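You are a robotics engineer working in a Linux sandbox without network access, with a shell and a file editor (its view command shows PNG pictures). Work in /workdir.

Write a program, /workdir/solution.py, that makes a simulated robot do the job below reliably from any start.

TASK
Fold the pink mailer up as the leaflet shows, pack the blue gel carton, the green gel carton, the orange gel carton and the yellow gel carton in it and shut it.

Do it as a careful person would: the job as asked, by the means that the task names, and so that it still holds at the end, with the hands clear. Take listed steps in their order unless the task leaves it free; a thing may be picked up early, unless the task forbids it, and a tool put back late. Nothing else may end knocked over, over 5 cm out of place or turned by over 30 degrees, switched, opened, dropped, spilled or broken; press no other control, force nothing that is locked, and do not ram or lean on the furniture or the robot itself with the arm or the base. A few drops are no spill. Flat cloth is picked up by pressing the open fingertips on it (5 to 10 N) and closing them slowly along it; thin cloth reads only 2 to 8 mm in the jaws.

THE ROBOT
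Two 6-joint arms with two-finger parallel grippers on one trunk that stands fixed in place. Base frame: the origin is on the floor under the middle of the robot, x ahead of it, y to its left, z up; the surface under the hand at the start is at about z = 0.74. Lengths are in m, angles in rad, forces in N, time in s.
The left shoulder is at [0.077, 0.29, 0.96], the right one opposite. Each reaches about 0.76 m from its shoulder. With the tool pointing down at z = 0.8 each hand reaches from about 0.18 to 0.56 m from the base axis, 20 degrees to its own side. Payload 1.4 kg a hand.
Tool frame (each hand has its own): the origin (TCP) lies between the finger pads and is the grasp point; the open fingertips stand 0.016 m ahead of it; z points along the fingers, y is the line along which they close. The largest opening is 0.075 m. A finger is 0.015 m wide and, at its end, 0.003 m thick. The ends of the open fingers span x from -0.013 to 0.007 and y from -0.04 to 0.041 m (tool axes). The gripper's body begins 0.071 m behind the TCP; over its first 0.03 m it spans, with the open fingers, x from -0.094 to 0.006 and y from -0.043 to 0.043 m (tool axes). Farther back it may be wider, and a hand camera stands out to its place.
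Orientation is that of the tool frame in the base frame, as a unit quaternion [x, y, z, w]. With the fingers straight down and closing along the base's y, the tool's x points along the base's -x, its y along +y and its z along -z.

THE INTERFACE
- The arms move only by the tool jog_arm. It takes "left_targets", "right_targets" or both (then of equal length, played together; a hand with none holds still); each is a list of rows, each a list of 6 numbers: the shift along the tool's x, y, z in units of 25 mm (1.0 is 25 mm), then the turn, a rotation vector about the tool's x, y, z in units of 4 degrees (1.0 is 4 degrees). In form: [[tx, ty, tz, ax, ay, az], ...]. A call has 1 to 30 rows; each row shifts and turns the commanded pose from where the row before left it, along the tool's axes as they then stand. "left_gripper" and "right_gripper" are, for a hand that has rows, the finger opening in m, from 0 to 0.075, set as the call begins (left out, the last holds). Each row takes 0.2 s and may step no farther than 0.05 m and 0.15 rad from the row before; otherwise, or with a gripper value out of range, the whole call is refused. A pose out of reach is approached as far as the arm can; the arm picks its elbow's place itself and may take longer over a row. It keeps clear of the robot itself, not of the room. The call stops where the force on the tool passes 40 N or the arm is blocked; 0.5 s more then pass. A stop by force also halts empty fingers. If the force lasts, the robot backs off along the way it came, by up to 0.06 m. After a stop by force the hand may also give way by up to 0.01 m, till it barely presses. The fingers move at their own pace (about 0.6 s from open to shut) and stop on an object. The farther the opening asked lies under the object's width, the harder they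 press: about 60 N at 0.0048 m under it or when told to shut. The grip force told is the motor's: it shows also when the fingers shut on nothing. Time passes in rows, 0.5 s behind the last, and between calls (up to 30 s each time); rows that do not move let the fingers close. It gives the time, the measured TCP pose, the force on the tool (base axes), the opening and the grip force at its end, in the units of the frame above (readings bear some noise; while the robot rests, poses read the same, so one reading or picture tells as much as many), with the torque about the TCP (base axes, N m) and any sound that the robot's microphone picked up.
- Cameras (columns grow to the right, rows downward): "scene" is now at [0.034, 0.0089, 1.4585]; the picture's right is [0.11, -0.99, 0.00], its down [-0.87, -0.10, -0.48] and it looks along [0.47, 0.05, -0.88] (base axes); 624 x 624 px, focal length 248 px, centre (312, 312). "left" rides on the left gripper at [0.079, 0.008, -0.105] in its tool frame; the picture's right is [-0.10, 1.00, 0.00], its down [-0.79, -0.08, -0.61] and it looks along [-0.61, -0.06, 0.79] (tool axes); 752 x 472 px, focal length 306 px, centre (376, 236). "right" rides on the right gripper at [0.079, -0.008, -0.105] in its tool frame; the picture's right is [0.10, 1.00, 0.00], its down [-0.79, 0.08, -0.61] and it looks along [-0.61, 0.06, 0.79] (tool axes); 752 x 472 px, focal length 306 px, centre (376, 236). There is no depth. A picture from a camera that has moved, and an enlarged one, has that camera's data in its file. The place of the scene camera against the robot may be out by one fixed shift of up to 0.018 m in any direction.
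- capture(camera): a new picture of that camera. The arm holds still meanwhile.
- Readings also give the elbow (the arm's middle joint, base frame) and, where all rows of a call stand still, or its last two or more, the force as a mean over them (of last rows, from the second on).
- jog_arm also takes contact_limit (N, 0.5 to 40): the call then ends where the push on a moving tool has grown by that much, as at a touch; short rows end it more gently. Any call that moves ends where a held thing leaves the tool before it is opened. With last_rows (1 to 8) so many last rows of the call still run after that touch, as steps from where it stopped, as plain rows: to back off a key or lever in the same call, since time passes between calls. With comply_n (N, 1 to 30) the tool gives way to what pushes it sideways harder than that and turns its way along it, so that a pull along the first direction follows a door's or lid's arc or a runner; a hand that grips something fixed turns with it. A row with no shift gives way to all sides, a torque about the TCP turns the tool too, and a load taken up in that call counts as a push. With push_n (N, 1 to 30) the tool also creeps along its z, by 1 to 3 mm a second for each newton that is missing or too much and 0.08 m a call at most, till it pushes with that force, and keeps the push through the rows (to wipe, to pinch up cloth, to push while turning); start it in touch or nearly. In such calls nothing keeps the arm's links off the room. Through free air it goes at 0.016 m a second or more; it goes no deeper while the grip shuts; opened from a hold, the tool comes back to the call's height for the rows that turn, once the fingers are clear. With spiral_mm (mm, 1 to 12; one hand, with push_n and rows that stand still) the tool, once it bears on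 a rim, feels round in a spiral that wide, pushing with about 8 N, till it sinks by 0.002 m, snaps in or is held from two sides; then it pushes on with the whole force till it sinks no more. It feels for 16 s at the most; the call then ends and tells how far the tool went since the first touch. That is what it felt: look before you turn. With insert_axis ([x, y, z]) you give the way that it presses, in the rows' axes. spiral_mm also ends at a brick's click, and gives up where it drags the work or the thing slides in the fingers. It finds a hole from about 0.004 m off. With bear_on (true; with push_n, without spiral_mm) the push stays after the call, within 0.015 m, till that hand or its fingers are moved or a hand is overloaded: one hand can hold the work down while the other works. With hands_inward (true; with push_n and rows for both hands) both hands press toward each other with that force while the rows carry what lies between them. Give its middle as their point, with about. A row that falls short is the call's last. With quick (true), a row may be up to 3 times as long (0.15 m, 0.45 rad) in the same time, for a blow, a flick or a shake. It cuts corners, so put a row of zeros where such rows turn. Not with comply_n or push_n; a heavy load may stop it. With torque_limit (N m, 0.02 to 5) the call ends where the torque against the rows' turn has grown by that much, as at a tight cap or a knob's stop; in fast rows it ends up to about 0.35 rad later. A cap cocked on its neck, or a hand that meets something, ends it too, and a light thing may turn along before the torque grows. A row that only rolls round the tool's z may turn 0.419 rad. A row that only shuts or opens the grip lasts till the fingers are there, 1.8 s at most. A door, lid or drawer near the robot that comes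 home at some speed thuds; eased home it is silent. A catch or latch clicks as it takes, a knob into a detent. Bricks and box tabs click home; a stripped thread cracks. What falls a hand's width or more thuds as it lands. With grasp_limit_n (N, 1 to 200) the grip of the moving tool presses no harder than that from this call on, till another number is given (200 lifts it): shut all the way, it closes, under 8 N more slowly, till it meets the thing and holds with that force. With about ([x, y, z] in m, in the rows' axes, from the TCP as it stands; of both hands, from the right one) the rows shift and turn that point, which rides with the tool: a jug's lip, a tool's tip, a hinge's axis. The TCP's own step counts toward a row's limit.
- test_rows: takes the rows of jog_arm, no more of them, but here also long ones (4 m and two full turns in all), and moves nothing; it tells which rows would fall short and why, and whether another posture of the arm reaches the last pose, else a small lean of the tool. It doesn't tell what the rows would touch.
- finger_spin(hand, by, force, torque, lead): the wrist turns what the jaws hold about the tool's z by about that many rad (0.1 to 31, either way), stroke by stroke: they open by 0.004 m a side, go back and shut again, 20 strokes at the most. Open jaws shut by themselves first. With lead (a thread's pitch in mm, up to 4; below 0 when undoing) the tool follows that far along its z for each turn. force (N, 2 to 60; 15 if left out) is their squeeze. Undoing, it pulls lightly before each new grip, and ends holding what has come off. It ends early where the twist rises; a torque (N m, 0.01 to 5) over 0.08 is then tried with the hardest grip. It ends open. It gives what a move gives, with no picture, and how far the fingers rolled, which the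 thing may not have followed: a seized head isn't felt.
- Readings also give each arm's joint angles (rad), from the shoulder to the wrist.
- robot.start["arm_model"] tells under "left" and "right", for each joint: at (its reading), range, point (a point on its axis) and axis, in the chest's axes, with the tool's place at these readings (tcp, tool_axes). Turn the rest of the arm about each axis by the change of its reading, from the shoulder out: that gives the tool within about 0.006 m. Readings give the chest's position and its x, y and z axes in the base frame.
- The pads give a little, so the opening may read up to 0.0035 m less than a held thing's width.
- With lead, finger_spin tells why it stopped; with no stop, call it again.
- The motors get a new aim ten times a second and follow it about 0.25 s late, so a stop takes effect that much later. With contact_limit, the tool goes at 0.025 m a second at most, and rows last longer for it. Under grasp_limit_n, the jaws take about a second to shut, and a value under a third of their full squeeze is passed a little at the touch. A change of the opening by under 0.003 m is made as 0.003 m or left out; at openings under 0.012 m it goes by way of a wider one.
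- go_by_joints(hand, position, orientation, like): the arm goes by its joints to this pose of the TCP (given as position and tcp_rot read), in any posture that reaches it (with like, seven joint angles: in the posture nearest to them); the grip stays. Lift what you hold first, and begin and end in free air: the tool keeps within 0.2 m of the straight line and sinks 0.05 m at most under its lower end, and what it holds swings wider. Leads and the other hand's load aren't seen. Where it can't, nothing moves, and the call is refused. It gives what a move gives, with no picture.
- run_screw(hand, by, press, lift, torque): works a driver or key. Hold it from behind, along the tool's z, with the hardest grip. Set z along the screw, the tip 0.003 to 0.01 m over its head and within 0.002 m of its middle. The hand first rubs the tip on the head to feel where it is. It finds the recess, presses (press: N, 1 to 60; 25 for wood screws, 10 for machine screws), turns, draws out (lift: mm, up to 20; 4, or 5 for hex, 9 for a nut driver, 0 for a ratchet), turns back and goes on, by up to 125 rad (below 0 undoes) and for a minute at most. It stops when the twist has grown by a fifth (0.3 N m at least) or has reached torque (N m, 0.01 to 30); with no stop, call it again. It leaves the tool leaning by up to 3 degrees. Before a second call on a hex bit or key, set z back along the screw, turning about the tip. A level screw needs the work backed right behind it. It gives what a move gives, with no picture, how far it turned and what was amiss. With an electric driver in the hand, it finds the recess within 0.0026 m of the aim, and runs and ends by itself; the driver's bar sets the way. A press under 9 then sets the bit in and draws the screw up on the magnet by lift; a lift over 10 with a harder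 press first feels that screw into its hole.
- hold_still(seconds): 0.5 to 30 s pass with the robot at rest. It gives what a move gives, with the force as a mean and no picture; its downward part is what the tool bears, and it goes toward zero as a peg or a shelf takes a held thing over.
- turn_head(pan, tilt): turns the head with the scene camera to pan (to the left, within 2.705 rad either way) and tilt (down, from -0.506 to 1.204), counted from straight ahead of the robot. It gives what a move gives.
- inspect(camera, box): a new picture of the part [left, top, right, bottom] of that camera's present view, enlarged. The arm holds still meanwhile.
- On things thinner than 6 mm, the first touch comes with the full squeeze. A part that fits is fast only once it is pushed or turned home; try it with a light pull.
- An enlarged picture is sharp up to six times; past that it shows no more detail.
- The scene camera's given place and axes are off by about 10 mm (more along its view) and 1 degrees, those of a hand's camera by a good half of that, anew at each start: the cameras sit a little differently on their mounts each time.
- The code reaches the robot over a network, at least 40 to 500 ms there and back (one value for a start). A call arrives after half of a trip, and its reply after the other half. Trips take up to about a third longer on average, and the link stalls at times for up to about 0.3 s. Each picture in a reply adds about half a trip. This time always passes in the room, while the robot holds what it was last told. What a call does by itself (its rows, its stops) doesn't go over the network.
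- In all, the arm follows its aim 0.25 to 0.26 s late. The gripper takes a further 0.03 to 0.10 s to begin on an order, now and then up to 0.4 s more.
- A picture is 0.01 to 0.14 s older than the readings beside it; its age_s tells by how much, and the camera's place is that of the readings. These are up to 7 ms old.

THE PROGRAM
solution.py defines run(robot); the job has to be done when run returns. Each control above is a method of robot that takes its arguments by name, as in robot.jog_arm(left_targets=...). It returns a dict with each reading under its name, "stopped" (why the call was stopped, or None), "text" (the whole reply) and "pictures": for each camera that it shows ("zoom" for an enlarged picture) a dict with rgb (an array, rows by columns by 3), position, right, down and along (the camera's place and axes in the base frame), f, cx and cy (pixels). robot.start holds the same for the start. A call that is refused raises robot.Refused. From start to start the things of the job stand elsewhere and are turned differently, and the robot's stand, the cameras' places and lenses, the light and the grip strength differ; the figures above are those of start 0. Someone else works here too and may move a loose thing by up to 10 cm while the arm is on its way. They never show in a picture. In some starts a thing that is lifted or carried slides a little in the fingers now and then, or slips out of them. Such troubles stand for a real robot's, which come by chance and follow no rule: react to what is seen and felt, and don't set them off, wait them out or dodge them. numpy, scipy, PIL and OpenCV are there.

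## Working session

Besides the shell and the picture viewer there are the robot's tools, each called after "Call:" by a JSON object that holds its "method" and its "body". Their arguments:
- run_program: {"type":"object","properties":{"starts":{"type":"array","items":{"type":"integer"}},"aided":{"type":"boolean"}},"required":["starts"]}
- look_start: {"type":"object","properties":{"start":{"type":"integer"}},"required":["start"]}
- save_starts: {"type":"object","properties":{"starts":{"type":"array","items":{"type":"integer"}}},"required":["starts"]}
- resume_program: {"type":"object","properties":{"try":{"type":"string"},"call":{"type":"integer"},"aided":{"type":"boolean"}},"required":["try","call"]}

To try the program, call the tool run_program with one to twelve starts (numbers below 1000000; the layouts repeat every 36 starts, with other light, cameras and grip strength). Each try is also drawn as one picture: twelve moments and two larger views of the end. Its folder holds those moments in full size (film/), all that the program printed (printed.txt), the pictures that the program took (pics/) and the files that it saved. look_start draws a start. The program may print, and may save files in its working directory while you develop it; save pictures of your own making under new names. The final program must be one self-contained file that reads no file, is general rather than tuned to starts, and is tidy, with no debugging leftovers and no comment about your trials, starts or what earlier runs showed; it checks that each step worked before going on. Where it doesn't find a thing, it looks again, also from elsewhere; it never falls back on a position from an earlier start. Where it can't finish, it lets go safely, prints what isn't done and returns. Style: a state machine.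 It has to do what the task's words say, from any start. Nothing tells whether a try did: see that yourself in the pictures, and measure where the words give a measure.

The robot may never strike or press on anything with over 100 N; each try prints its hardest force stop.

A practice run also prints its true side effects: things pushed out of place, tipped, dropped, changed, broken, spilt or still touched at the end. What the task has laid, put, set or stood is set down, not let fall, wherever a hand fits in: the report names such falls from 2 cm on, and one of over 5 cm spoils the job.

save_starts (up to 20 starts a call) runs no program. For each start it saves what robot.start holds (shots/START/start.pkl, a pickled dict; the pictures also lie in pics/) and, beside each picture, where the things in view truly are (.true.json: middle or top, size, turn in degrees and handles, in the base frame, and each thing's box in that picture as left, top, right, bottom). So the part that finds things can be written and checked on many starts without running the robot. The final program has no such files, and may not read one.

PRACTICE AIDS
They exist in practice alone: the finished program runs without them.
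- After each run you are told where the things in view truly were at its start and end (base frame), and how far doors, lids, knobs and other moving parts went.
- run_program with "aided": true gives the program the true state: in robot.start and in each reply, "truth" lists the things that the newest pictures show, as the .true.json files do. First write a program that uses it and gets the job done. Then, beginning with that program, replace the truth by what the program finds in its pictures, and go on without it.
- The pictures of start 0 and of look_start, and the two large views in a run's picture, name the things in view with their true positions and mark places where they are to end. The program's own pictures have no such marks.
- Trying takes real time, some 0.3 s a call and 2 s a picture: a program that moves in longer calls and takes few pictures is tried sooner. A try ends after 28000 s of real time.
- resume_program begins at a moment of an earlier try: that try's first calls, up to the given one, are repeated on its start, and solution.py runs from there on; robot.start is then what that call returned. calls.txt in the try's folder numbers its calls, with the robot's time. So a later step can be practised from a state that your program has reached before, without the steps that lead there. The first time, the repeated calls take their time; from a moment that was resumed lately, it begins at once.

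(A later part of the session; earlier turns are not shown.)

```bash
cd /workdir && cat src/30_world.py src/35_tracks.py
```

```text
# ---------------------------------------------------------------- room for the arms
# An arm is a set of balls; the fingers, which have to work close to the card, get many small ones.

WANTED_ROOM, LEAST_ROOM = 12.0, 5.0


def finger_balls():
    balls = []
    for z, thickness, count in ((14.5, 3, 3), (11, 3.5, 3), (7, 4.3, 3), (2, 5, 4), (-4, 6.2, 4), (-11, 7.7, 4),
                                (-19, 9.8, 4), (-28, 12.5, 4), (-39, 16, 4), (-52, 21, 4), (-63, 22, 4)):
        back = max(-7 - 1.04 * (16 - z), -92)
        for x in np.linspace(7 - thickness / 2, back + thickness / 2 + 1.5, count):
            balls.append((x, thickness / 2, z, thickness / 2))
    return np.array(balls)


FINE_FINGER = finger_balls()
ROUGH_FINGER = np.array([(0, 2, 10, 8), (-8, 3, -8, 15), (-10, 7, -36, 19), (-42, 7, -36, 17), (-10, 11, -60, 19),
                         (-45, 11, -60, 19), (-76, 11, -60, 17)], float)
PALM = np.array([(x, y, -86, 16) for x in (-78, -55, -32, -10) for y in (-28, 0, 28)]
                + [(-44, 0, -114, 31), (-44, 0, -140, 31), (-44, 0, -168, 37), (86, 0, -118, 23)]
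                + [(x, 0, -126, 12) for x in (0, 20, 40, 60)], float)
# The link, how far along it, how far above it, and the radius.
LINKS = np.array([(0, 0.35, 0, 45), (0, 0.6, 0, 45), (0, 0.82, 0, 48), (1, 0.0, 0, 55), (1, 0.0, 55, 50), (1, 0.25, 30, 55),
                  (1, 0.45, 25, 40), (1, 0.62, 15, 38), (1, 0.8, 8, 36), (2, 0.0, 0, 40), (2, 0.5, 0, 38),
                  (2, 0.1, 35, 38), (2, 0.5, 62, 37), (2, 1.0, 48, 33), (2, 1.0, 72, 37)])


def hand_balls(gap, finger=ROUGH_FINGER):
    """The hand's balls in the tool frame (x, y, z, radius), the fingers' first."""
    finger = finger + (0, gap / 2, 0, 0)
    return np.vstack([finger, finger * (1, -1, 1, 1), PALM])


def placed(balls, tcp, axes):
    middles = tcp[..., None, :] + balls[:, :3] @ np.swapaxes(axes, -1, -2)
    return np.concatenate([middles, np.broadcast_to(balls[:, 3:], middles.shape[:-1] + (1,))], -1).astype('f4')


def link_balls(joints):
    joints, link = np.stack(joints, -2), LINKS[:, 0].astype(int)
    spans = np.diff(joints, axis=-2)
    above = unit(np.cross(spans, np.cross(spans[..., :1, :], spans[..., 1:2, :])))
    middles = joints[..., link, :] + LINKS[:, 1:2] * spans[..., link, :] + LINKS[:, 2:3] * above[..., link, :]
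    return np.concatenate([middles, np.broadcast_to(LINKS[:, 3:], middles.shape[:-1] + (1,))], -1).astype('f4')


def arm_balls(q, side, gap):
    joints, tcp, axes = arm_chain(q, side)
    return np.concatenate([placed(hand_balls(gap), tcp, axes), link_balls(joints)], -2)


def card_room(mailer, balls, wanted, names=PANELS):
    """Free distance of each ball from the named panels and the table, exact up to the wanted one."""
    points, radii = np.ascontiguousarray(balls[..., :3]).reshape(-1, 3), balls[..., 3].ravel()
    result = points[:, 2] - TABLE
    for name in names:
        origin, axes = mailer.frames[name]
        near = np.flatnonzero(abs(points @ axes[:, 2].astype('f4') - np.float32(origin @ axes[:, 2]))
                              < radii + (wanted + BOARD))
        if len(near):
            result[near] = np.minimum(result[near], mailer.distance(name, points[near]))
    return (result - radii).reshape(balls.shape[:-1])


def hand_room(mailer, tcp, axes, gap, wanted, touch=False, held=()):
    """Least free distance of the hand from the card and the table; the fingers may meet the held panels.

    With touch, the distance of a finger's part counts the more, the nearer that part is to the tip.
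    """
    balls = hand_balls(gap, FINE_FINGER)
    fingers = 2 * len(FINE_FINGER)
    room = card_room(mailer, placed(balls[fingers:], tcp, axes), wanted).min(-1)
    free = room > 0
    finger_room = card_room(mailer, placed(balls[:fingers], tcp[free], axes[free]), wanted, PANELS.keys() - set(held))
    if touch:
        share = np.clip((np.linalg.norm(balls[:fingers, ::2] - TIP[::2], axis=1) - 8) / 75, 0, 1)
        least, enough = -1.3 + share * (LEAST_ROOM + 1.3), -0.8 + share * (WANTED_ROOM + 0.8)
        finger_room = LEAST_ROOM + (finger_room - least) * (WANTED_ROOM - LEAST_ROOM) / (enough - least)
    room[free] = np.minimum(room[free], finger_room.min(-1))
    return np.minimum(room, wanted)


def ball_room(balls, others, wanted):
    """Free distance of each ball from a set of other balls, exact up to the wanted one."""
    flat = balls.reshape(-1, 4)
    low, high = (others[:, :3] - others[:, 3:]).min(0), (others[:, :3] + others[:, 3:]).max(0)
    near = np.flatnonzero(np.maximum(low - flat[:, :3], flat[:, :3] - high).max(1) < flat[:, 3] + wanted)
    result = np.full(len(flat), 1e3, 'f4')
    centre = others[0, :3]
    far = others[:, :3] - centre
    for part in np.array_split(near, 1 + len(near) * len(others) // 1000000):
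        own = flat[part, :3] - centre
        squares = (own ** 2).sum(1)[:, None] + (far ** 2).sum(1) - 2 * own @ far.T
        result[part] = (np.sqrt(np.maximum(squares, 0)) - others[:, 3]).min(1, initial=1e3) - flat[part, 3]
    return result.reshape(balls.shape[:-1])


class Block:
    """An upright box that the arms keep away from."""

    def __init__(self, middle, size, heading=0.0):
        self.middle, self.half = np.array(middle, 'f4'), np.array(size, 'f4') / 2
        self.heading, self.axes = heading, about(2, heading).astype('f4')

    def room(self, balls):
        beyond = abs((balls[..., :3] - self.middle) @ self.axes) - self.half
        outside = np.maximum(beyond, 0)
        return np.sqrt(np.einsum('...i,...i', outside, outside)) - balls[..., 3]


TRUNK = [Block((30, 0, 820), (270, 860, 160)), Block((0, 0, 1200), (90, 90, 700)),
         Block((60, 300, 940), (110, 110, 140)), Block((60, -300, 940), (110, 110, 140))]
ARM_GAP = 14.0


class Scene:
    """All that one arm has to keep clear of."""

    def __init__(self, mailer, blocks=(), other=None, load=None):
        self.mailer, self.blocks, self.other, self.load = mailer, list(blocks), other, load

    def outer_room(self, q, side, gap, wanted):
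        """Least free distance from all but the card and the table."""
        balls = arm_balls(q, side, gap)
        room = np.min([block.room(balls[:, :-len(LINKS)]).min(1) for block in TRUNK], axis=0)
        for block in self.blocks:
            room = np.minimum(room, block.room(balls).min(1))
        if self.other is not None:
            room = np.minimum(room, ball_room(balls, self.other, wanted + ARM_GAP).min(1) - ARM_GAP)
        return room

    def room(self, q, side, gap, wanted):
        """Least free distance of the arm and its load in each posture of q, up to the wanted one."""
        joints, tcp, axes = arm_chain(q, side)
        rest = link_balls(joints)
        room = np.minimum(self.outer_room(q, side, gap, wanted), hand_room(self.mailer, tcp, axes, gap, wanted))
        if self.load is not None:
            load = placed(self.load, tcp, axes)
            rest = np.concatenate([rest, load], 1)
            room = np.min([room] + [block.room(load).min(1) for block in TRUNK + self.blocks], axis=0)
        return np.minimum(room, card_room(self.mailer, rest, wanted).min(1))


JOINT_REACH = np.array([450.0, 500.0, 400.0, 260.0, 190.0, 90.0])


def joint_line(a, b, step=8.0):
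    """Postures from a (left out) to b, so close that no part of the arm moves much over step between two."""
    count = int(np.linalg.norm((b - a) * JOINT_REACH) / step) + 1
    return a + (b - a) * np.arange(1, count + 1)[:, None] / count


def find_path(scene, side, gap, start, goal, room=20.0):
    """Corner postures of a free path between two postures (two trees grown toward each other, then shortened)."""
    ends = np.array([start, goal])
    end_room = scene.room(ends, side, gap, room)

    def free_part(a, b):
        line = joint_line(a, b)
        away = np.linalg.norm((line[:, None] - ends) * JOINT_REACH, axis=-1)
        needed = np.minimum(end_room - 1.5 + 0.1 * away, room - 0.01).min(1)
        blocked = np.flatnonzero(scene.room(line, side, gap, room) < needed)
        return (line, True) if not len(blocked) else (line[:blocked[0]], False)

    def trace(tree, index):
        return [] if index < 0 else trace(tree, tree[1][index]) + [tree[0][index]]

    def grow(tree, target, limit):
        spans = np.linalg.norm((np.array(tree[0]) - target) * JOINT_REACH, axis=1)
        near = int(spans.argmin())
        share = min(1.0, limit / max(spans[near], 1e-6))
        line, whole = free_part(tree[0][near], tree[0][near] + share * (target - tree[0][near]))
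        if len(line):
            tree[0].append(line[-1] if whole else line[len(line) // 2])
            tree[1].append(near)
        return len(line) > 0, whole and share == 1.0

    if free_part(start, goal)[1]:
        return [start, goal]
    random = np.random.default_rng(0)
    trees = ([start], [-1]), ([goal], [-1])
    for attempt in range(3000):
        tree, other = trees[attempt % 2], trees[1 - attempt % 2]
        centre = start + random.random() * (goal - start) if random.random() < 0.6 else tree[0][0]
        spread = random.choice([40, 100, 250]) / np.maximum(JOINT_REACH, 200)
        target = np.clip(centre + spread * random.normal(size=6), JOINT_LOW + 0.03, JOINT_HIGH - 0.03)
        if grow(tree, target, 150)[0] and grow(other, tree[0][-1], 1e9)[1]:
            break
    else:
        raise Trouble('no free path for the arm')
    path = trace(trees[0], len(trees[0][0]) - 1) + trace(trees[1], len(trees[1][0]) - 1)[-2::-1]
    for _ in range(40):
        if len(path) < 3:
            break
        i, j = sorted(random.choice(len(path) - 1, 2, replace=False))
        a, b = (path[k] + random.random() * (path[k + 1] - path[k]) for k in (i, j))
        if free_part(a, b)[1]:
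            path = path[:i + 1] + [a, b] + path[j + 1:]
    return path
# ---------------------------------------------------------------- tracks
# A track is a row of stations in the mailer's frame. Each station offers the same number of tool poses (ways); the
# planner picks one way for each station, changing between neighbouring ways only.

WANTED_JOINT_ROOM, LEAST_JOINT_ROOM, MOST_STRAIN = 0.3, 0.07, 0.16


def tool_grid():
    """Orientations of a tool that points down or aslant, and for each its neighbours."""
    ways = []
    for tilt in np.arange(0, 73, 12) * DEG:
        for heading in np.linspace(0, 2 * np.pi, max(1, round(28 * np.sin(tilt))), endpoint=False):
            lean = turn(tilt * np.array([np.cos(heading), np.sin(heading), 0]))
            ways.append(lean @ about(2, np.arange(20) * np.pi / 10) @ about(1, np.pi))
    ways = np.concatenate(ways)
    quaternions = Rotation.from_matrix(ways).as_quat().astype('f4')
    nearness = abs(quaternions @ quaternions.T)
    neighbours = np.argsort(-nearness, axis=1)[:, :13]
    apart = 2 * np.arccos(np.minimum(np.take_along_axis(nearness, neighbours, 1), 1))
    return ways, neighbours, 3 * apart ** 2


GRID, GRID_NEIGHBOURS, GRID_STEP_COST = tool_grid()


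def at_origin(angles):
    return Mailer.lying(0, 0, 0, angles)


def shortfall(value, wanted, least):
    """0 from the wanted value up, 1 at the least one and infinite below it."""
    return np.where(value >= least, (np.maximum(wanted - value, 0) / (wanted - least)) ** 2, np.inf)


class Station:
    """Tool poses to choose from, the mailer's shape meanwhile and the force that the fingertips are to exert."""

    def __init__(self, mailer, tips, axes, gap=0.0, touch=True, held=(), force=None, cost=0.0, spot=TIP):
        self.mailer, self.gap, self.touch, self.force = mailer, gap, touch, force
        self.axes, self.spot = axes, np.broadcast_to(spot, (len(axes), 3))
        self.tcp = tips - axes @ TIP
        self.cost = cost + np.zeros(len(axes))
        self.allow_for([mailer], held)

    def allow_for(self, shapes, held=()):
        """Add what it costs that the hand comes near the card in any of some shapes."""
        ways = np.flatnonzero(np.isfinite(self.cost))
        room = [hand_room(shape, self.tcp[ways], self.axes[ways], self.gap, WANTED_ROOM, self.touch, held) for shape in shapes]
        self.cost[ways] += shortfall(np.min(room, axis=0), WANTED_ROOM, LEAST_ROOM)


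class Plan:
    """One arm's way along a track."""

    def __init__(self, track, side, ways, q, cost):
        self.track, self.side, self.ways, self.q, self.cost = track, side, ways, q, cost

    def balls(self):
        return np.concatenate([arm_balls(q, self.side, station.gap) for q, station in zip(self.q, self.track.stations)])


class Track:
    def __init__(self, stations, neighbours=None, step_cost=None, **facts):
        count = len(stations[0].tcp)
        self.stations, self.facts = stations, facts
        self.neighbours = np.arange(count)[:, None] if neighbours is None else neighbours
        self.step_cost = np.zeros(self.neighbours.shape) if step_cost is None else step_cost
        self.cost = self.pruned(np.array([station.cost for station in stations]))

    def pruned(self, cost):
        """The costs, with the ways ruled out that no chain through all stations uses."""
        for order in (range(len(cost)), range(len(cost) - 1, -1, -1)):
            for before, now in zip(order, order[1:]):
                cost[now][np.isinf(cost[before][self.neighbours]).all(1)] = np.inf
        return cost

    def solve(self, mailer, side, blocks=(), other=None):
        """The cheapest plan for one arm with the mailer where it lies (or, from a list, at each station), or None."""
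        cost, postures = self.cost.copy(), np.zeros(self.cost.shape + (6,))
        mailers = mailer if isinstance(mailer, list) else [mailer] * len(cost)
        for k, (station, mailer) in enumerate(zip(self.stations, mailers)):
            ways = np.flatnonzero(np.isfinite(cost[k] + (cost[k - 1][self.neighbours].min(1) if k else 0)))
            postures[k, ways] = joints_for(station.tcp[ways] @ mailer.axes.T + mailer.place * (1, 1, 0),
                                           mailer.axes @ station.axes[ways], side)
            cost[k] += shortfall(joint_room(postures[k]), WANTED_JOINT_ROOM, LEAST_JOINT_ROOM)
            if np.isinf(cost[k]).all():
                return None
        cost = self.pruned(cost)
        checked = np.zeros(cost.shape, bool)
        for breadth in (0.3, 1.0, 3.0, np.inf):
            through, ways = self.cheapest(cost)
            if ways is None or checked[np.arange(len(ways)), ways].all():
                break
            for k, station in enumerate(self.stations):
                new = np.flatnonzero(~checked[k] & (through[k] < through[k].min() + breadth))
                if len(new):
                    cost[k, new] += self.arm_cost(station, new, Scene(mailers[k], blocks, other), side, postures[k, new])
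                    checked[k, new] = True
        through, ways = self.cheapest(cost)
        if ways is None:
            return None
        return Plan(self, side, ways, postures[np.arange(len(ways)), ways], through[0].min() / len(ways))

    @staticmethod
    def arm_cost(station, ways, scene, side, q):
        """What it costs that the arm comes near things, or that the command for a push comes near its limits."""
        shape = scene.mailer.folded(station.mailer.angles)
        room = np.minimum(scene.outer_room(q, side, station.gap, WANTED_ROOM),
                          card_room(shape, link_balls(arm_chain(q, side)[0]), WANTED_ROOM).min(1))
        cost = shortfall(room, WANTED_ROOM, LEAST_ROOM)
        if station.force is not None:
            command = q + spot_rates(q, side, station.spot[ways, None]) @ (shape.axes @ station.force) / STIFFNESS
            cost += shortfall(joint_room(command), 0.1, 0.04) + shortfall(-abs(command - q).max(1), -0.07, -MOST_STRAIN)
            cost += shortfall(Scene(None).outer_room(command, side, station.gap, WANTED_ROOM), WANTED_ROOM, LEAST_ROOM)
        return cost

    def cheapest(self, cost):
        """The cost of the best chain through each way of each station, and the best chain."""
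        ahead, behind = cost.copy(), cost.copy()
        for k in range(1, len(cost)):
            behind[k] += (behind[k - 1][self.neighbours] + self.step_cost).min(1)
            ahead[-1 - k] += (ahead[-k][self.neighbours] + self.step_cost).min(1)
        if np.isinf(ahead[0]).all():
            return None, None
        ways = [ahead[0].argmin()]
        for k in range(1, len(cost)):
            near = self.neighbours[ways[-1]]
            ways.append(near[(ahead[k][near] + self.step_cost[ways[-1]]).argmin()])
        return ahead + behind - np.where(np.isinf(cost), 0, cost), np.array(ways)


def solve_pair(work, hold, mailer, side, blocks):
    """Plans for a working arm and for the other arm, which holds the mailer down; None if they don't fit together."""
    first, holder = work.solve(mailer, side, blocks), hold.solve(mailer, -side, blocks)
    if not (first and holder):
        return None
    pairs = [(first, hold.solve(mailer, -side, blocks, first.balls()))]
    if not pairs[0][1] or pairs[0][1].cost > holder.cost + 0.3:
        pairs.append((work.solve(mailer, side, blocks, holder.balls()), holder))
    return min((pair for pair in pairs if all(pair)), key=lambda pair: pair[0].cost + pair[1].cost, default=None)
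```

```bash
cd /workdir && cat src/37_moves.py
```

```text
# ---------------------------------------------------------------- the tracks of the single folds

OVERFOLD = 140 * DEG
HOLD_PRESS, CINCH_PRESS, SEAT_PRESS = 18.0, 11.0, 11.0
FINGER_BACK = np.array([-30.0, 0.0, -16.0])
CREASE = 1.3
PRY_BACK, PINCH_DEPTH = 4.0, 18.0


def kept(angle):
    """The angle that a crease springs back to from a fold."""
    return 0.64 * (angle - 10 * DEG)


def combinations(*choices):
    return [column.ravel() for column in np.meshgrid(*choices, indexing='ij')]


def tip_reach(axes, normal):
    """How far a fingertip stands out from its middle in some direction."""
    x, y, z = np.moveaxis(normal @ axes, -1, 0)
    return (5.0 * abs(x) + 1.5 * abs(y) + 1.5 * (1 + z))[..., None]


def on_outside(mailer, name, flat, axes):
    """Where the shut fingertips are when they lie at a point behind a panel and the fingers touch its face or edge.

    Also gives how far the tips then stand off the panel.
    """
    panel, balls = PANELS[name], hand_balls(0, FINE_FINGER)[:2 * len(FINE_FINGER)]
    local = np.reshape(flat, (-1, 1, 3)) + (balls[:, :3] - TIP) @ np.swapaxes(mailer.frames[name][1].T @ axes, -1, -2)
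    beyond = np.maximum((local @ panel.normals.T - panel.offsets).max(-1), 0)
    radii = balls[:, 3]
    depth = np.where(beyond < radii, local[..., 2] + np.sqrt(np.maximum(radii ** 2 - beyond ** 2, 0)), 0).max(-1)
    return mailer.point(name, flat - np.multiply.outer(depth + BOARD / 2, UP)), depth


def panel_spot(name, out, along):
    """The flat point of a panel that lies so far out from its crease and at that place along it."""
    panel = PANELS[name]
    return panel.hinge + np.multiply.outer(out, panel.outward) + np.multiply.outer(along, abs(panel.axis))


def jaw_axes(closing, pointing, sign, lean):
    """Tools that close along a line and, from pointing one way, lean about that line."""
    y = np.multiply.outer(sign, closing)
    z = np.multiply.outer(np.cos(lean), pointing) + np.multiply.outer(np.sin(lean), np.cross(closing, pointing))
    return np.stack([np.cross(y, z), y, z], -1)


def pry_press(squeeze, roll):
    """How hard the inner finger has to press; less once the rising panel keeps it from sliding."""
    return (squeeze + 2.5) * np.interp(roll, [20 * DEG, 45 * DEG], [1.0, 0.72])


def pry_track(angles, name, length, places, top, squeeze=20.0):
    """One finger presses the parent just behind the crease, the other takes the edge, and the hand rolls over."""
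    mailer, panel, rest = at_origin(angles), PANELS[name], angles.get(name, 0.0)
    sign, lean, along = combinations([1, -1], np.arange(-30, 31, 7.5) * DEG, places)
    axes = jaw_axes(panel.outward, -UP, sign, lean)
    width = length * np.cos(rest) + BOARD / 2 * np.sin(rest) + PRY_BACK
    anchor = panel_spot(name, -PRY_BACK, along) + UP * (TABLE + BOARD + 5.5 * abs(np.sin(lean))[:, None])
    held = [other for other in PANELS if name in (other, PANELS[other].parent) and other != 'lid']

    def station(roll, angle, gap, back=0.0, **more):
        rolled = turn(roll * panel.axis)
        return Station(mailer.folded({name: angle}), anchor + rolled @ (panel.outward * gap / 2 + UP * back),
                       rolled @ axes, gap, held=held, **more)

    level = -BOARD / width if rest < 5 * DEG else 0.0
    stations = [station(level, rest, width + 4, 30 + 2 * length * np.sin(rest), touch=False, cost=8 * lean ** 2),
                station(level, rest, width + 4, 3)]
    inner = np.outer(sign, (0, -width / 2, 0))
    stations += [station(roll, rest + roll - level, width, force=-UP * pry_press(squeeze, roll), spot=TIP + inner)
                 for roll in np.linspace(level, top, 6)]
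    stations += [station(top, kept(rest + top), width + 4, back, touch=back < 10) for back in (2, 35)]
    return Track(stations, name=name, width=width, inner=inner, top=top, squeeze=squeeze)


def hold_track(shapes, spots, press=HOLD_PRESS):
    """The shut fingers press on the base, or on the top of a double wall, while the mailer takes some shapes."""
    spots = np.array(spots, float)
    ways, held = GRID[(GRID[:, 2, 2] < -0.45) & (np.arange(len(GRID)) % 2 == 0)], []
    if spots[0, 2] > WALL:
        side = int(np.sign(spots[0, 0]))
        ways, held = GRID[(GRID[:, 2, 2] < -0.6) & (abs(GRID[:, 0, 0]) < 0.35)], flap_names(side) + ear_names(side)
    axes = np.tile(ways, (len(spots), 1, 1))
    tips = np.repeat(spots + UP * TABLE, len(ways), 0) + UP * tip_reach(axes, UP)
    pressing = Station(shapes[0], tips, axes, force=-UP * press, held=held, cost=axes[:, 0, 2] ** 2 * bool(held))
    pressing.allow_for(shapes[1:], held)
    away = UP * 12 - 25 * axes[:, :, 2] if held else UP * 25
    above = [Station(shape, tips + away, axes, touch=False) for shape in (shapes[0], shapes[-1])]
    return Track([above[0], Station(shapes[0], tips + UP * 2, axes, held=held), pressing, above[1]])


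def ear_names(side):
    return [f'{SIDES[side]} {wall} ear' for wall in ('front', 'back')]


def cinch_track(angles, side):
    """The slanted backs of the open fingers press on two ears and close, which stands the front and back walls up."""
    mailer, ears, spots = at_origin(angles), ear_names(side), []
    for ear, end in zip(ears, (-1, 1)):
        edge = np.c_[np.array(EAR_SHAPE[3:5]) * (side, end), (0, 0)]
        spots.append(edge[0] + np.interp(44.0, end * mailer.point(ear, edge)[:, 1], (0, 1)) * (edge[1] - edge[0]))
    upright = {'front': 94 * DEG, 'back': 94 * DEG, **dict.fromkeys(ears, 92 * DEG)}
    sign, lean, swing = combinations([1, -1], np.array([32, 36, 40]) * DEG, np.array([-8, 0, 8]) * DEG)
    stations = []
    for share in np.linspace(0, 1, 6):
        shape = mailer.folded({name: angles[name] + share * (angle - angles[name]) for name, angle in upright.items()})
        near, far = (shape.point(ear, spot) for ear, spot in zip(ears, spots))
        closing = unit((far - near) * (0, 1, 1))
        axes = about(2, swing) @ jaw_axes(closing, unit(closing * closing[2] - UP), sign, sign * lean)
        tips, gap = (near + far) / 2 + axes @ (TIP - FINGER_BACK), min(np.linalg.norm(far - near) - 14, 75.0)
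        if not stations:
            stations = [Station(shape, tips + UP * 40, axes, gap, touch=False, cost=10 * (lean - 38 * DEG) ** 2 + 10 * swing ** 2),
                        Station(shape, tips + UP * 10, axes, gap, held=ears)]
        stations.append(Station(shape, tips, axes, gap, held=ears, force=-UP * CINCH_PRESS, spot=FINGER_BACK))
    return Track(stations + [Station(shape, tips + UP * 45, axes, gap, touch=False)])


def free_track(stations, **facts):
    return Track(stations, GRID_NEIGHBOURS, GRID_STEP_COST, **facts)


def push_station(mailer, name, spot, moments=None, away=0.0, back=0.0, deepest=14.0):
    """The shut fingers touch the outside of a panel and bend some creases, or stand away from it or drawn back."""
    tips, depth = on_outside(mailer, name, spot, GRID)
    force = np.zeros(3)
    if moments:
        rates = [np.cross(mailer.way(crease, PANELS[crease].axis), mailer.point(name, spot) - mailer.point(crease, PANELS[crease].hinge))
                 for crease in moments]
        force = np.linalg.lstsq(rates, list(moments.values()), rcond=None)[0]
        force = force if len(moments) > 1 else mailer.way(name, UP) * (force @ force) / (force @ mailer.way(name, UP) + 1e-9)
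    return Station(mailer, tips - away * mailer.way(name, UP) - back * GRID[:, :, 2], GRID, touch=not back, force=force,
                   held=[] if away else [name], cost=0.3 * shortfall(-depth, -0.4 * deepest, -deepest))


def stroke_stations(shapes, name, spots, moments, deepest=14.0):
    """The shut fingers come to a panel, push it through some shapes and go away."""
    return ([push_station(shapes[0], name, spots[0], away=16.0, back=25.0), push_station(shapes[0], name, spots[0], away=8.0)]
            + [push_station(*each[:1], name, *each[1:], deepest=deepest) for each in zip(shapes, spots, moments)]
            + [push_station(shapes[-1], name, spots[-1], away=10.0, back=25.0)])


def fold_angles(first, last):
    """The angles of a crease on the way to a fold and, in three steps, back to where it then rests."""
    return np.r_[np.linspace(first, last, 2 + int((last - first) / (14 * DEG))), np.linspace(last, kept(last), 4)[1:]]


def crease_moments(name, angles, rest):
    """The moment of a panel's crease while it goes through some angles; it grows no further once the crease gives."""
    outline, panel = PANELS[name].outline, PANELS[name]
    length = np.ptp(outline[abs((outline - panel.hinge) @ panel.outward) < 0.1] @ panel.axis)
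    most = np.maximum(np.maximum.accumulate(angles), rest / 0.64 + 10 * DEG)
    return CREASE * length * (angles - kept(most)) / (most - kept(most))


def ear_track(angles, name, last):
    """The shut fingers come in behind an ear, push it over and let it spring back.

    They slide down the ear as it turns inward, which keeps its wall from being pushed over.
    """
    mailer, wall, folds = at_origin(angles), PANELS[name].parent, fold_angles(angles[name], last)
    heights = np.interp(np.maximum.accumulate(folds), [70 * DEG, 130 * DEG, 150 * DEG], [34.0, 20.0, 16.0])
    spots = panel_spot(name, np.full(len(folds), 52.0), PANELS[wall].outward[1] * (HALF_DEPTH + heights))
    shapes = [mailer.folded({name: angle}) for angle in folds]
    stations = stroke_stations(shapes, name, spots, [{name: moment} for moment in crease_moments(name, folds, angles[name])])
    if wall == 'back':
        for station in stations:
            station.allow_for([station.mailer.folded({wall: angles[wall] + sway * DEG}) for sway in (-8, 8)], [name, wall])
    return free_track(stations)


def stepping(count, steps, reach=1):
    """Neighbours and their costs for ways whose last choice, one of some steps, may change from station to station."""
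    index = np.arange(count)[:, None]
    change = np.clip(index % steps + np.arange(-reach, reach + 1), 0, steps - 1) - index % steps
    return index + change, 0.02 * change ** 2


def pinch_ways(name, edges, pointing, slants, bends=(0.0,)):
    """Ways to pinch a panel by its faces, coming in over one of some edge points and bending its crease some more.

    Gives two functions of the mailer's shape: the fingertips and tools that pinch, and the stations that lead there.
    """
    panel, edges = PANELS[name], np.c_[edges, np.zeros(len(edges))]
    sign, slant, index, bend = combinations([1, -1], slants, np.arange(len(edges)), bends)
    grip = jaw_axes(UP, pointing, sign, slant)

    def pinch(shape, depth=PINCH_DEPTH):
        origin, axes = shape.frames[name]
        bent = axes @ turn(np.multiply.outer(bend, panel.axis))
        return origin + axes @ panel.hinge + apply(bent, edges[index] + depth * grip[:, :, 2] - panel.hinge), bent @ grip

    def lead_in(lying, pinched, cost=0.0):
        axes = pinch(pinched)[1]
        tips = lying.point(name, edges[index]) + PINCH_DEPTH * axes[:, :, 2] + 12 * sign[:, None] * axes[:, :, 1]
        return [Station(lying, tips - 40 * axes[:, :, 2], axes, 42.0, touch=False),
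                Station(lying, tips, axes, 42.0, cost=cost)]

    return pinch, lead_in, bend


def wall_stations(shapes, name, pinch, held, costs):
    """A pinched wall goes through some shapes; the hand presses the base on the table, which takes the crease's moment."""
    angles = np.array([shape.angles[name] for shape in shapes])
    moments = crease_moments(name, angles, 0.0)
    panel, stations = PANELS[name], []
    for shape, moment, cost in zip(shapes, moments, costs):
        tips, axes = pinch(shape)
        press = 3 + moment / 80
        along = np.outer(np.clip(tips[:, 0], -90, 90), (1, 0, 0))
        centre = shape.point('base', panel.hinge + along - moment / press * panel.outward)
        stations.append(Station(shape, tips, axes, BOARD, held=held, force=-UP * press, cost=cost,
                                spot=TIP + apply(np.swapaxes(axes, 1, 2), centre - tips)))
    return stations + [Station(shape, *pinch(shape), 30.0, held=held),
                       Station(shape, *pinch(shape, -30.0), 30.0, touch=False)]


def front_track(angles, lead, last):
    """The fingers come down over the edge of the front wall, pinch it and fold it over."""
    mailer, edges = at_origin(angles), [(u, -LID_AT) for u in (-80, -45, 45, 80)]
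    pinch, lead_in, _ = pinch_ways('front', edges, (0, 1, 0), np.arange(-60, 61, 10) * DEG)
    shapes = [mailer.folded({'front': angle}) for angle in fold_angles(angles['front'] + lead, last)]
    return Track(lead_in(mailer, shapes[0]) + wall_stations(shapes, 'front', pinch, ['front'], np.zeros(len(shapes))))


def back_track(angles, side, lead, last):
    """The fingers pinch a back ear that stands off the table, and straighten it while they fold the back wall."""
    mailer, ear, bends = at_origin(angles), f'{SIDES[side]} back ear', np.arange(-20, 71, 10) * DEG
    edges = [(side * u, v) for u, v in ((142, 125), (151, 120), (159, 116), (167, 108), (167, 96))]
    slants = np.r_[32:60:4, 60:101:8] * DEG
    pinch, lead_in, bend = pinch_ways(ear, edges, (0, -1, 0), -side * slants, bends)
    shapes = [mailer.folded({'back': angle, ear: 0.0}) for angle in fold_angles(angles['back'] + lead, last)]
    costs = [np.where(bend > 4 * max(90 * DEG - shape.angles['back'], 0) + DEG, np.inf, 0.3 * bend ** 2)
             for shape in shapes]
    stations = lead_in(mailer, shapes[0], shortfall(-abs(bend - angles[ear]), -15 * DEG, -45 * DEG))
    stations += wall_stations(shapes, 'back', pinch, ['back', ear], costs)
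    return Track(stations, *stepping(len(bend), len(bends), 2), bend=bend)


def flap_names(side):
    return [f'{SIDES[side]} {part}' for part in ('outer', 'top', 'inner')]


def flap_ways(side):
    """Upright tools that close across a side flap, their places along it and their costs."""
    sign, lean, along = combinations([1, -1], np.arange(-40, 41, 8) * DEG, [-30.0, -20.0, -10.0, 0.0, 10.0])
    return jaw_axes(np.array([side, 0.0, 0.0]), -UP, sign, lean), along, lean ** 2


def under(mailer, name, out, along, axes):
    """Where a fingertip is when it touches the outside of a panel."""
    normal = mailer.way(name, UP)
    return mailer.point(name, panel_spot(name, out, along)) - normal * (BOARD / 2 + tip_reach(axes, normal))


def flap_shape(mailer, side, degrees):
    return mailer.folded(dict(zip(flap_names(side), np.array(degrees) * DEG)))


# Angles of the outer wall, its top and the inner wall; how far out on the last the finger lies; its push; the tool's tilt.
LIFT = [(8, 5, 28, 53, 0.8, 52), (22, 8, 32, 51, 1.6, 52), (43, 9, 34, 49, 1.8, 50), (63, 9, 35, 48, 1.9, 47),
        (79, 9, 35, 48, 2.0, 44), (88, 10, 37, 48, 2.3, 42), (76, 7, 31, 48, 1.5, 44), (63, 3, 25, 48, 0.8, 46),
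        (51, 0, 19, 48, 0, 48)]
ROLL = [(58, 53, 15, 34, 0.7, 54), (70, 55, 16, 34, 1.1, 53), (79, 53, 16, 34, 0.8, 50), (88, 51, 15, 34, 0.7, 45),
        (90, 64, 21, 34, 2.6, 37), (90, 76, 28, 34, 4.2, 28), (90, 86, 36, 35, 5.0, 17), (90, 88, 52, 42, 4.0, 6),
        (90, 88, 62, 48, 3.4, 0), (90, 86, 76, 50, 3.4, 0), (90, 70, 110, 51, 0, 0)]
CURL_DEPTH = 6.5


def lift_track(angles, side, steepness):
    """The shut fingers go under a side flap and stand its outer wall up."""
    names = flap_names(side)
    mailer, inner, (upright, along, cost) = at_origin(angles), names[2], flap_ways(side)
    panel, edge, stations = PANELS[inner], 61 * np.cos(angles[inner]), []
    axes = turn(-steepness * LIFT[0][-1] * DEG * panel.axis) @ upright
    for out, height in ((edge + 26, 24), (edge + 14, 4), (edge - 8, 2.5)):
        tips = panel_spot(inner, out, along) + UP * (TABLE + height + tip_reach(axes, UP))
        stations.append(Station(mailer, tips, axes, touch=height < 20, held=names if out < edge else [], cost=cost))
    for *folds, out, push, tilt in LIFT:
        shape, axes = flap_shape(mailer, side, folds), turn(-steepness * tilt * DEG * panel.axis) @ upright
        tips = under(shape, inner, out, along, axes)
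        stations.append(Station(shape, tips, axes, held=names, force=push * shape.way(inner, UP)))
    return Track(stations + [Station(shape, tips + 20 * panel.outward - 20 * axes[:, :, 2], axes, touch=False)])


def curl_track(angles, side, last):
    """The fingers take a raised side flap down to its top strip, so that only the strip's outer crease can give."""
    names = outer, top, inner = flap_names(side)
    mailer, panel = at_origin(angles), PANELS[inner]
    sign, slant, along = combinations([1, -1], np.arange(-32, 33, 8) * DEG, [-40.0, -20.0, 0.0, 20.0, 40.0])
    grip = jaw_axes(UP, -panel.outward, sign, slant)

    def pinch(shape, back=0.0):
        axes = shape.frames[inner][1] @ grip
        return shape.point(inner, panel_spot(inner, 5.5 * abs(np.sin(slant)) - CURL_DEPTH, along)) - back * axes[:, :, 2], axes

    stations = [Station(mailer, *pinch(mailer, 90.0), 28.0, touch=False, cost=4 * slant ** 2),
                Station(mailer, *pinch(mailer), 28.0, held=names)]
    folds = fold_angles(angles[top] + angles[inner] - 8 * DEG, last)
    for angle, moment in zip(folds, crease_moments(top, folds, angles[top])):
        shape = mailer.folded({outer: angles[outer] - 0.12 * (angle - folds[0]), top: angle, inner: 8 * DEG})
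        tips, axes = pinch(shape)
        foot = shape.point(outer, panel_spot(outer, np.zeros(len(along)), along))
        stations.append(Station(shape, tips, axes, BOARD, held=names, spot=TIP + apply(np.swapaxes(axes, 1, 2), foot - tips),
                                force=-UP * 0.9 * moment / (WALL * np.cos(shape.angles[outer]))))
    return Track(stations + [Station(shape, *pinch(shape), 20.0, held=names),
                             Station(shape, *pinch(shape, 90.0), 20.0, touch=False)])


def roll_track(angles, side, steepness):
    """One finger stands the outer wall up; the other rolls the curled flap over the ears and down inside."""
    names = outer, top, inner = flap_names(side)
    mailer, panel, (upright, along, cost) = at_origin(angles), PANELS[inner], flap_ways(side)
    held = names + ear_names(side)
    rest = [angles[name] / DEG for name in names]
    stations = []
    for *folds, out, push, tilt in [(*rest, 34, 0.0, 54)] + ROLL:
        shape = flap_shape(mailer, side, folds)
        tilted = turn(-tilt * DEG * np.interp(sum(folds), [130, 190], [steepness, 1]) * panel.axis)
        axes, across, normal = tilted @ upright, tilted @ panel.outward, shape.way(outer, UP)
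        tips, gap, prop = under(shape, inner, out, along, axes), 44.0, 0.0
        if folds[0] > 65:
            gap = (BOARD / 2 + (tips.mean(0) - shape.point(outer, PANELS[outer].hinge)) @ normal) / -(across @ normal)
            prop = (3.9 * (folds[0] - 46) - push * (out + WALL * np.cos(sum(folds[1:]) * DEG))) / 58 * (push > 0)
        tips = tips + across * gap / 2
        if not stations:
            away = -shape.way(inner, UP)
            stations = [Station(shape, tips + 15 * away - 30 * axes[:, :, 2], axes, gap, touch=False, cost=cost),
                        Station(shape, tips + 8 * away, axes, gap)]
        stations.append(Station(shape, tips, axes, gap, held=held, force=push * shape.way(inner, UP) + prop * normal))
    return Track(stations + [Station(shape, tips - UP * 8, axes, gap, held=held, force=-UP * SEAT_PRESS),
                             Station(shape, tips, axes, 24.0, held=held), Station(shape, tips + UP * 70, axes, 24.0, touch=False)])


def drag_track(angles, count):
    """The fingers come down over the standing front wall and keep hold of it for some stations."""
    mailer, edges = at_origin(angles), [(u, -LID_AT) for u in (-70, -40, 40, 70)]
    pinch = pinch_ways('front', edges, (0, 1, 0), np.arange(-50, 51, 10) * DEG)[0]
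    ends = [Station(mailer, *pinch(mailer, -25.0), 30.0, touch=False), Station(mailer, *pinch(mailer), 30.0, held=['front'])]
    return Track(ends + [Station(mailer, *pinch(mailer), BOARD, held=['front'])] * count + ends[::-1])


def wing_track(angles, side, last):
    """The shut fingers push a wing of the standing lid over; the lid gives way a little meanwhile."""
    mailer, name = at_origin(angles), f'{SIDES[side]} wing'
    folds = fold_angles(angles[name], last)
    moments = crease_moments(name, folds, angles[name])
    leans = 10 * DEG * np.cos(folds) * moments / moments.max()
    shapes = [mailer.folded({name: angle, 'lid': angles['lid'] + lean}) for angle, lean in zip(folds, leans)]
    return free_track(stroke_stations(shapes, name, [panel_spot(name, 42.0, 190.0)] * len(folds), [{name: m} for m in moments]))


def tuck_track(angles, last, lean):
    """The fingers pinch the tuck flap and fold it over; they push the lid back, since the wrist can't turn that far."""
    mailer, folds, stations = at_origin(angles), fold_angles(angles['tuck'], last), []
    ways = [pinch_ways('tuck', [(side * u, v) for u, v in ((0, 315), (40, 315), (71, 315), (83, 311.5), (90, 303.5))],
                       (0, -1, 0), -side * np.arange(0, 81, 10) * DEG)[0] for side in SIDES]

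    def pinch(shape, depth=PINCH_DEPTH):
        return [np.concatenate(parts) for parts in zip(*(way(shape, depth) for way in ways))]

    flat = (pinch(mailer)[0] - mailer.frames['tuck'][0]) @ mailer.frames['tuck'][1]
    cost = shortfall(-(flat @ PANELS['tuck'].normals.T - PANELS['tuck'].offsets).max(1), 13.0, 7.0)
    leans = np.r_[np.interp(folds[:-3], [last - 2 * lean, last], [-angles['lid'], lean]), np.linspace(lean, kept(lean), 4)[1:]]
    for fold, back, own, lid in zip(folds, leans, crease_moments('tuck', folds, angles['tuck']), crease_moments('lid', leans, 0.0)):
        shape = mailer.folded({'tuck': fold, 'lid': -back})
        tips, axes = pinch(shape)
        centre = shape.point('lid', panel_spot('lid', np.full(len(flat), LID_DEPTH * lid / max(own + lid, 1.0)), flat[:, 0]))
        stations.append(Station(shape, tips, axes, BOARD, held=['tuck'], force=-(own + lid) / LID_DEPTH * shape.way('lid', UP),
                                spot=TIP + apply(np.swapaxes(axes, 1, 2), centre - tips)))
    return Track([Station(mailer, *pinch(mailer, -30.0), 30.0, touch=False, cost=cost), Station(mailer, *pinch(mailer), 30.0, held=['tuck'])]
                 + stations + [Station(shape, *pinch(shape), 30.0, held=['tuck']), Station(shape, *pinch(shape, -30.0), 30.0, touch=False)])


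# Angles of the lid and the tuck flap; how far behind their crease one finger lies on the lid; the angle between the
# lid and the line of closing; the opening; the pushes on the lid and on the flap.
CLOSING = [(15, 106, 22, 77, 42.5, 2.4, 3.8), (33, 108, 29, 67, 42.5, 2.8, 4.1), (50, 112, 37, 60, 42.5, 3.8, 4.8),
           (61, 114, 40, 55, 42.5, 5.0, 5.3), (71, 114, 45, 38.5, 42.5, 6.0, 6.5), (77, 97, 32, 22, 62, 5.0, 0),
           (85, 92, 30, 16, 62, 6.0, 0), (92, 88, 30, 10, 62, 7.0, 0), (90, 90, 30, 12, 62, 0, 0)]


def closing_track(angles):
    """The open fingers straddle the crease of the tuck flap; one brings the lid down, the other keeps the flap bent in."""
    mailer, first = at_origin(angles), angles['lid'] / DEG + 9
    sign, along, lean = combinations([1, -1], [-40.0, -20.0, 0.0, 20.0, 40.0], np.arange(-56, 57, 8) * DEG)
    rows = [row for row in CLOSING if row[0] > first + 8]
    start = [np.interp(first, [-5] + [row[0] for row in CLOSING], [value] + [row[k] for row in CLOSING])
             for k, value in enumerate((-5, 106, 16.3, 84, 42.5, 2.4, 3.8))]
    stations = []
    for lid, tuck, behind, slope, gap, on_lid, on_tuck in [(first, *start[1:])] + rows:
        shape = mailer.folded({'lid': lid * DEG, 'tuck': tuck * DEG})
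        closing = shape.way('lid', (0, np.cos(slope * DEG), np.sin(slope * DEG)))
        axes = jaw_axes(closing, shape.way('lid', (0, -np.sin(slope * DEG), np.cos(slope * DEG))), sign, lean)
        corner = 5.5 * abs(np.sin(lean))[:, None] * shape.way('lid', (0, np.sin(slope * DEG), -np.cos(slope * DEG)))
        tips = shape.point('lid', panel_spot('lid', LID_DEPTH - behind, along) - UP * BOARD / 2) + closing * gap / 2 + corner
        if not stations:
            out = np.linalg.norm(tips[0] - corner[0] + closing * gap / 2 - shape.point('tuck', panel_spot('tuck', 0.0, along[0])))
            spot = panel_spot('tuck', out, 0.0)
            for share in (0, 0.5):
                early = mailer.folded({name: angles[name] + share * (shape.angles[name] - angles[name]) for name in ('lid', 'tuck')})
                place = tips + early.point('tuck', spot) - shape.point('tuck', spot) - 4 * closing
                if not share:
                    stations = [Station(early, place - 12 * early.way('tuck', UP) - 22 * axes[:, :, 2], axes, gap + 8, touch=False),
                                Station(early, place - 7 * early.way('tuck', UP), axes, gap + 8, cost=(along / 60) ** 2)]
                stations.append(Station(early, place, axes, gap + 8, held=['tuck'], force=share * on_tuck * early.way('tuck', UP)))
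        stations.append(Station(shape, tips, axes, gap, held=['lid', 'tuck'], cost=0.1 * lean ** 2,
                                force=on_lid * shape.way('lid', UP) + on_tuck * shape.way('tuck', UP)))
    return Track(stations + [Station(shape, tips + UP * 45, axes, gap, touch=False)], *stepping(len(lean), 15))


def shut_track(angles):
    """The fingertips press the lid down."""
    mailer, shut = at_origin(angles), np.pi - angles['back']
    lids = np.r_[np.linspace(angles['lid'], shut + 2 * DEG, 5), shut + np.array([1, 0, -3]) * DEG]
    shapes = [mailer.folded({'lid': angle, 'tuck': 95 * DEG}) for angle in lids]
    moments = [{'lid': 115.0 * push} for push in (1, 4, 5, 6, 10, 6, 2, 0)]
    return free_track(stroke_stations(shapes, 'lid', [panel_spot('lid', 115.0, 0.0)] * len(shapes), moments, 7.0))


CARTON = np.array([85.0, 36.0, 36.0])
CARTON_PLACES = [(68.0, 12 * DEG), (-68.0, -12 * DEG), (23.0, 0.0), (-23.0, 0.0)]
CARTON_GAP, CARTON_DEPTH = 52.0, 16.0
CARTON_BALLS = np.array([(x, 0, 0, 24) for x in (-26, 0, 26)], float)


def carton_stations(mailer, carton, shifts, twists):
    """Ways to take a carton by its sides, with the tool leaning along it and twisted round it.

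    Gives the stations that lift it, and the fingertips and the tool in the frame of the carton as it is then held.
    """
    end, sign, lean, shift, twist = combinations([0, np.pi], [1, -1], np.arange(0, 57, 7) * DEG, shifts, twists)
    grip = jaw_axes(np.array([0.0, 1.0, 0.0]), -UP, sign, -lean)
    spot = np.outer(shift, (1, 0, 0)) + np.outer(CARTON[2] / 2 - CARTON_DEPTH - 6 * abs(np.sin(twist)), UP)
    lying = mailer.axes.T @ carton.axes @ about(2, end) @ about(0, twist)
    tips, axes = (carton.middle - mailer.place * (1, 1, 0)) @ mailer.axes + apply(lying, spot), lying @ grip
    cost = 4 * twist ** 2 + ((shift - 12 * np.sin(lean)) / 40) ** 2 + 0.2 * lean ** 2
    shape, gap = at_origin(mailer.angles), CARTON_GAP + 20 * np.sin(max(twists))
    return [Station(shape, tips - 25 * axes[:, :, 2] + UP * 30, axes, gap, touch=False, cost=cost), Station(shape, tips, axes, gap),
            Station(shape, tips + UP * 48, axes, CARTON[1], touch=False)], spot, grip, lying


def pack_track(mailer, carton, place):
    """The fingers take a carton and set it down in the mailer with its length from front to back."""
    stations, spot, grip, _ = carton_stations(mailer, carton, [-12.0, 0.0, 12.0, 24.0], np.array([-10, -5, 0, 5, 10]) * DEG)
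    shape, (across, tilt) = stations[0].mailer, CARTON_PLACES[place]
    packed = about(1, -tilt) @ about(2, np.pi / 2)
    middle = np.array([across, -3.0, TABLE + BOARD + CARTON[2] / 2 * (np.cos(tilt) + abs(np.sin(tilt)))])
    tips, axes = middle + spot @ packed.T, packed @ grip
    stations += [Station(shape, tips + offset, axes, gap) for offset, gap in (
        ((-np.sin(tilt) * 40, -8, 78), CARTON[1]), ((-np.sin(tilt) * 20, -3, 42), CARTON[1]), ((0, 0, 0), CARTON[1] + 5),
        (UP * 45 - 35 * axes[:, :, 2], CARTON[1] + 5))]
    return Track(stations, spot=spot, grip=grip)


def fetch_track(mailer, carton, place, heading):
    """The fingers take a carton as best they can, and set it down at a handier place on the table."""
    stations, spot, grip, lying = carton_stations(mailer, carton, [-24.0, -12.0, 0.0, 12.0], np.arange(-24, 25, 8) * DEG)
    lying = about(2, heading - carton.heading) @ lying
    middle = (np.array([*place, TABLE + CARTON[2] / 2]) - mailer.place * (1, 1, 0)) @ mailer.axes
    tips, axes = middle + apply(lying, spot) + UP * 18 * abs(lying[:, 2, 1:2]), lying @ grip
    stations += [Station(stations[0].mailer, tips + offset, axes, gap) for offset, gap in (
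        (UP * 45, CARTON[1]), (UP * 20, CARTON[1]), (0, stations[0].gap), (UP * 30 - 25 * axes[:, :, 2], stations[0].gap))]
    return Track(stations, spot=spot, grip=grip)


def rake_track(mailer, carton, way, distance):
    """The slanted fingers reach over a carton and draw it sideways."""
    back = way * carton.axes[:, 1] @ mailer.axes
    along, shape = np.cross(UP, back), at_origin(mailer.angles)
    sign, slope, swing = combinations([1, -1], np.arange(32, 61, 7) * DEG, np.arange(-40, 41, 10) * DEG)
    pointing = -np.outer(np.cos(slope), back) - np.outer(np.sin(slope), UP) + np.outer(np.tan(swing), along)
    axes = tool_axes(pointing, np.outer(sign, along))
    edge = (carton.middle - mailer.place * (1, 1, 0)) @ mailer.axes + (UP - back) * CARTON[2] / 2
    tips = edge + 17 * axes[:, :, 2] - np.outer(6 / np.sin(slope), back)
    offsets = [UP * 45 + 10 * back, UP * 10 - 5 * back, -4 * back, distance * back, (distance - 8) * back + UP * 45]
    return Track([Station(shape, tips + offset, axes, cost=swing ** 2 + (slope - 60 * DEG) ** 2) for offset in offsets])
```

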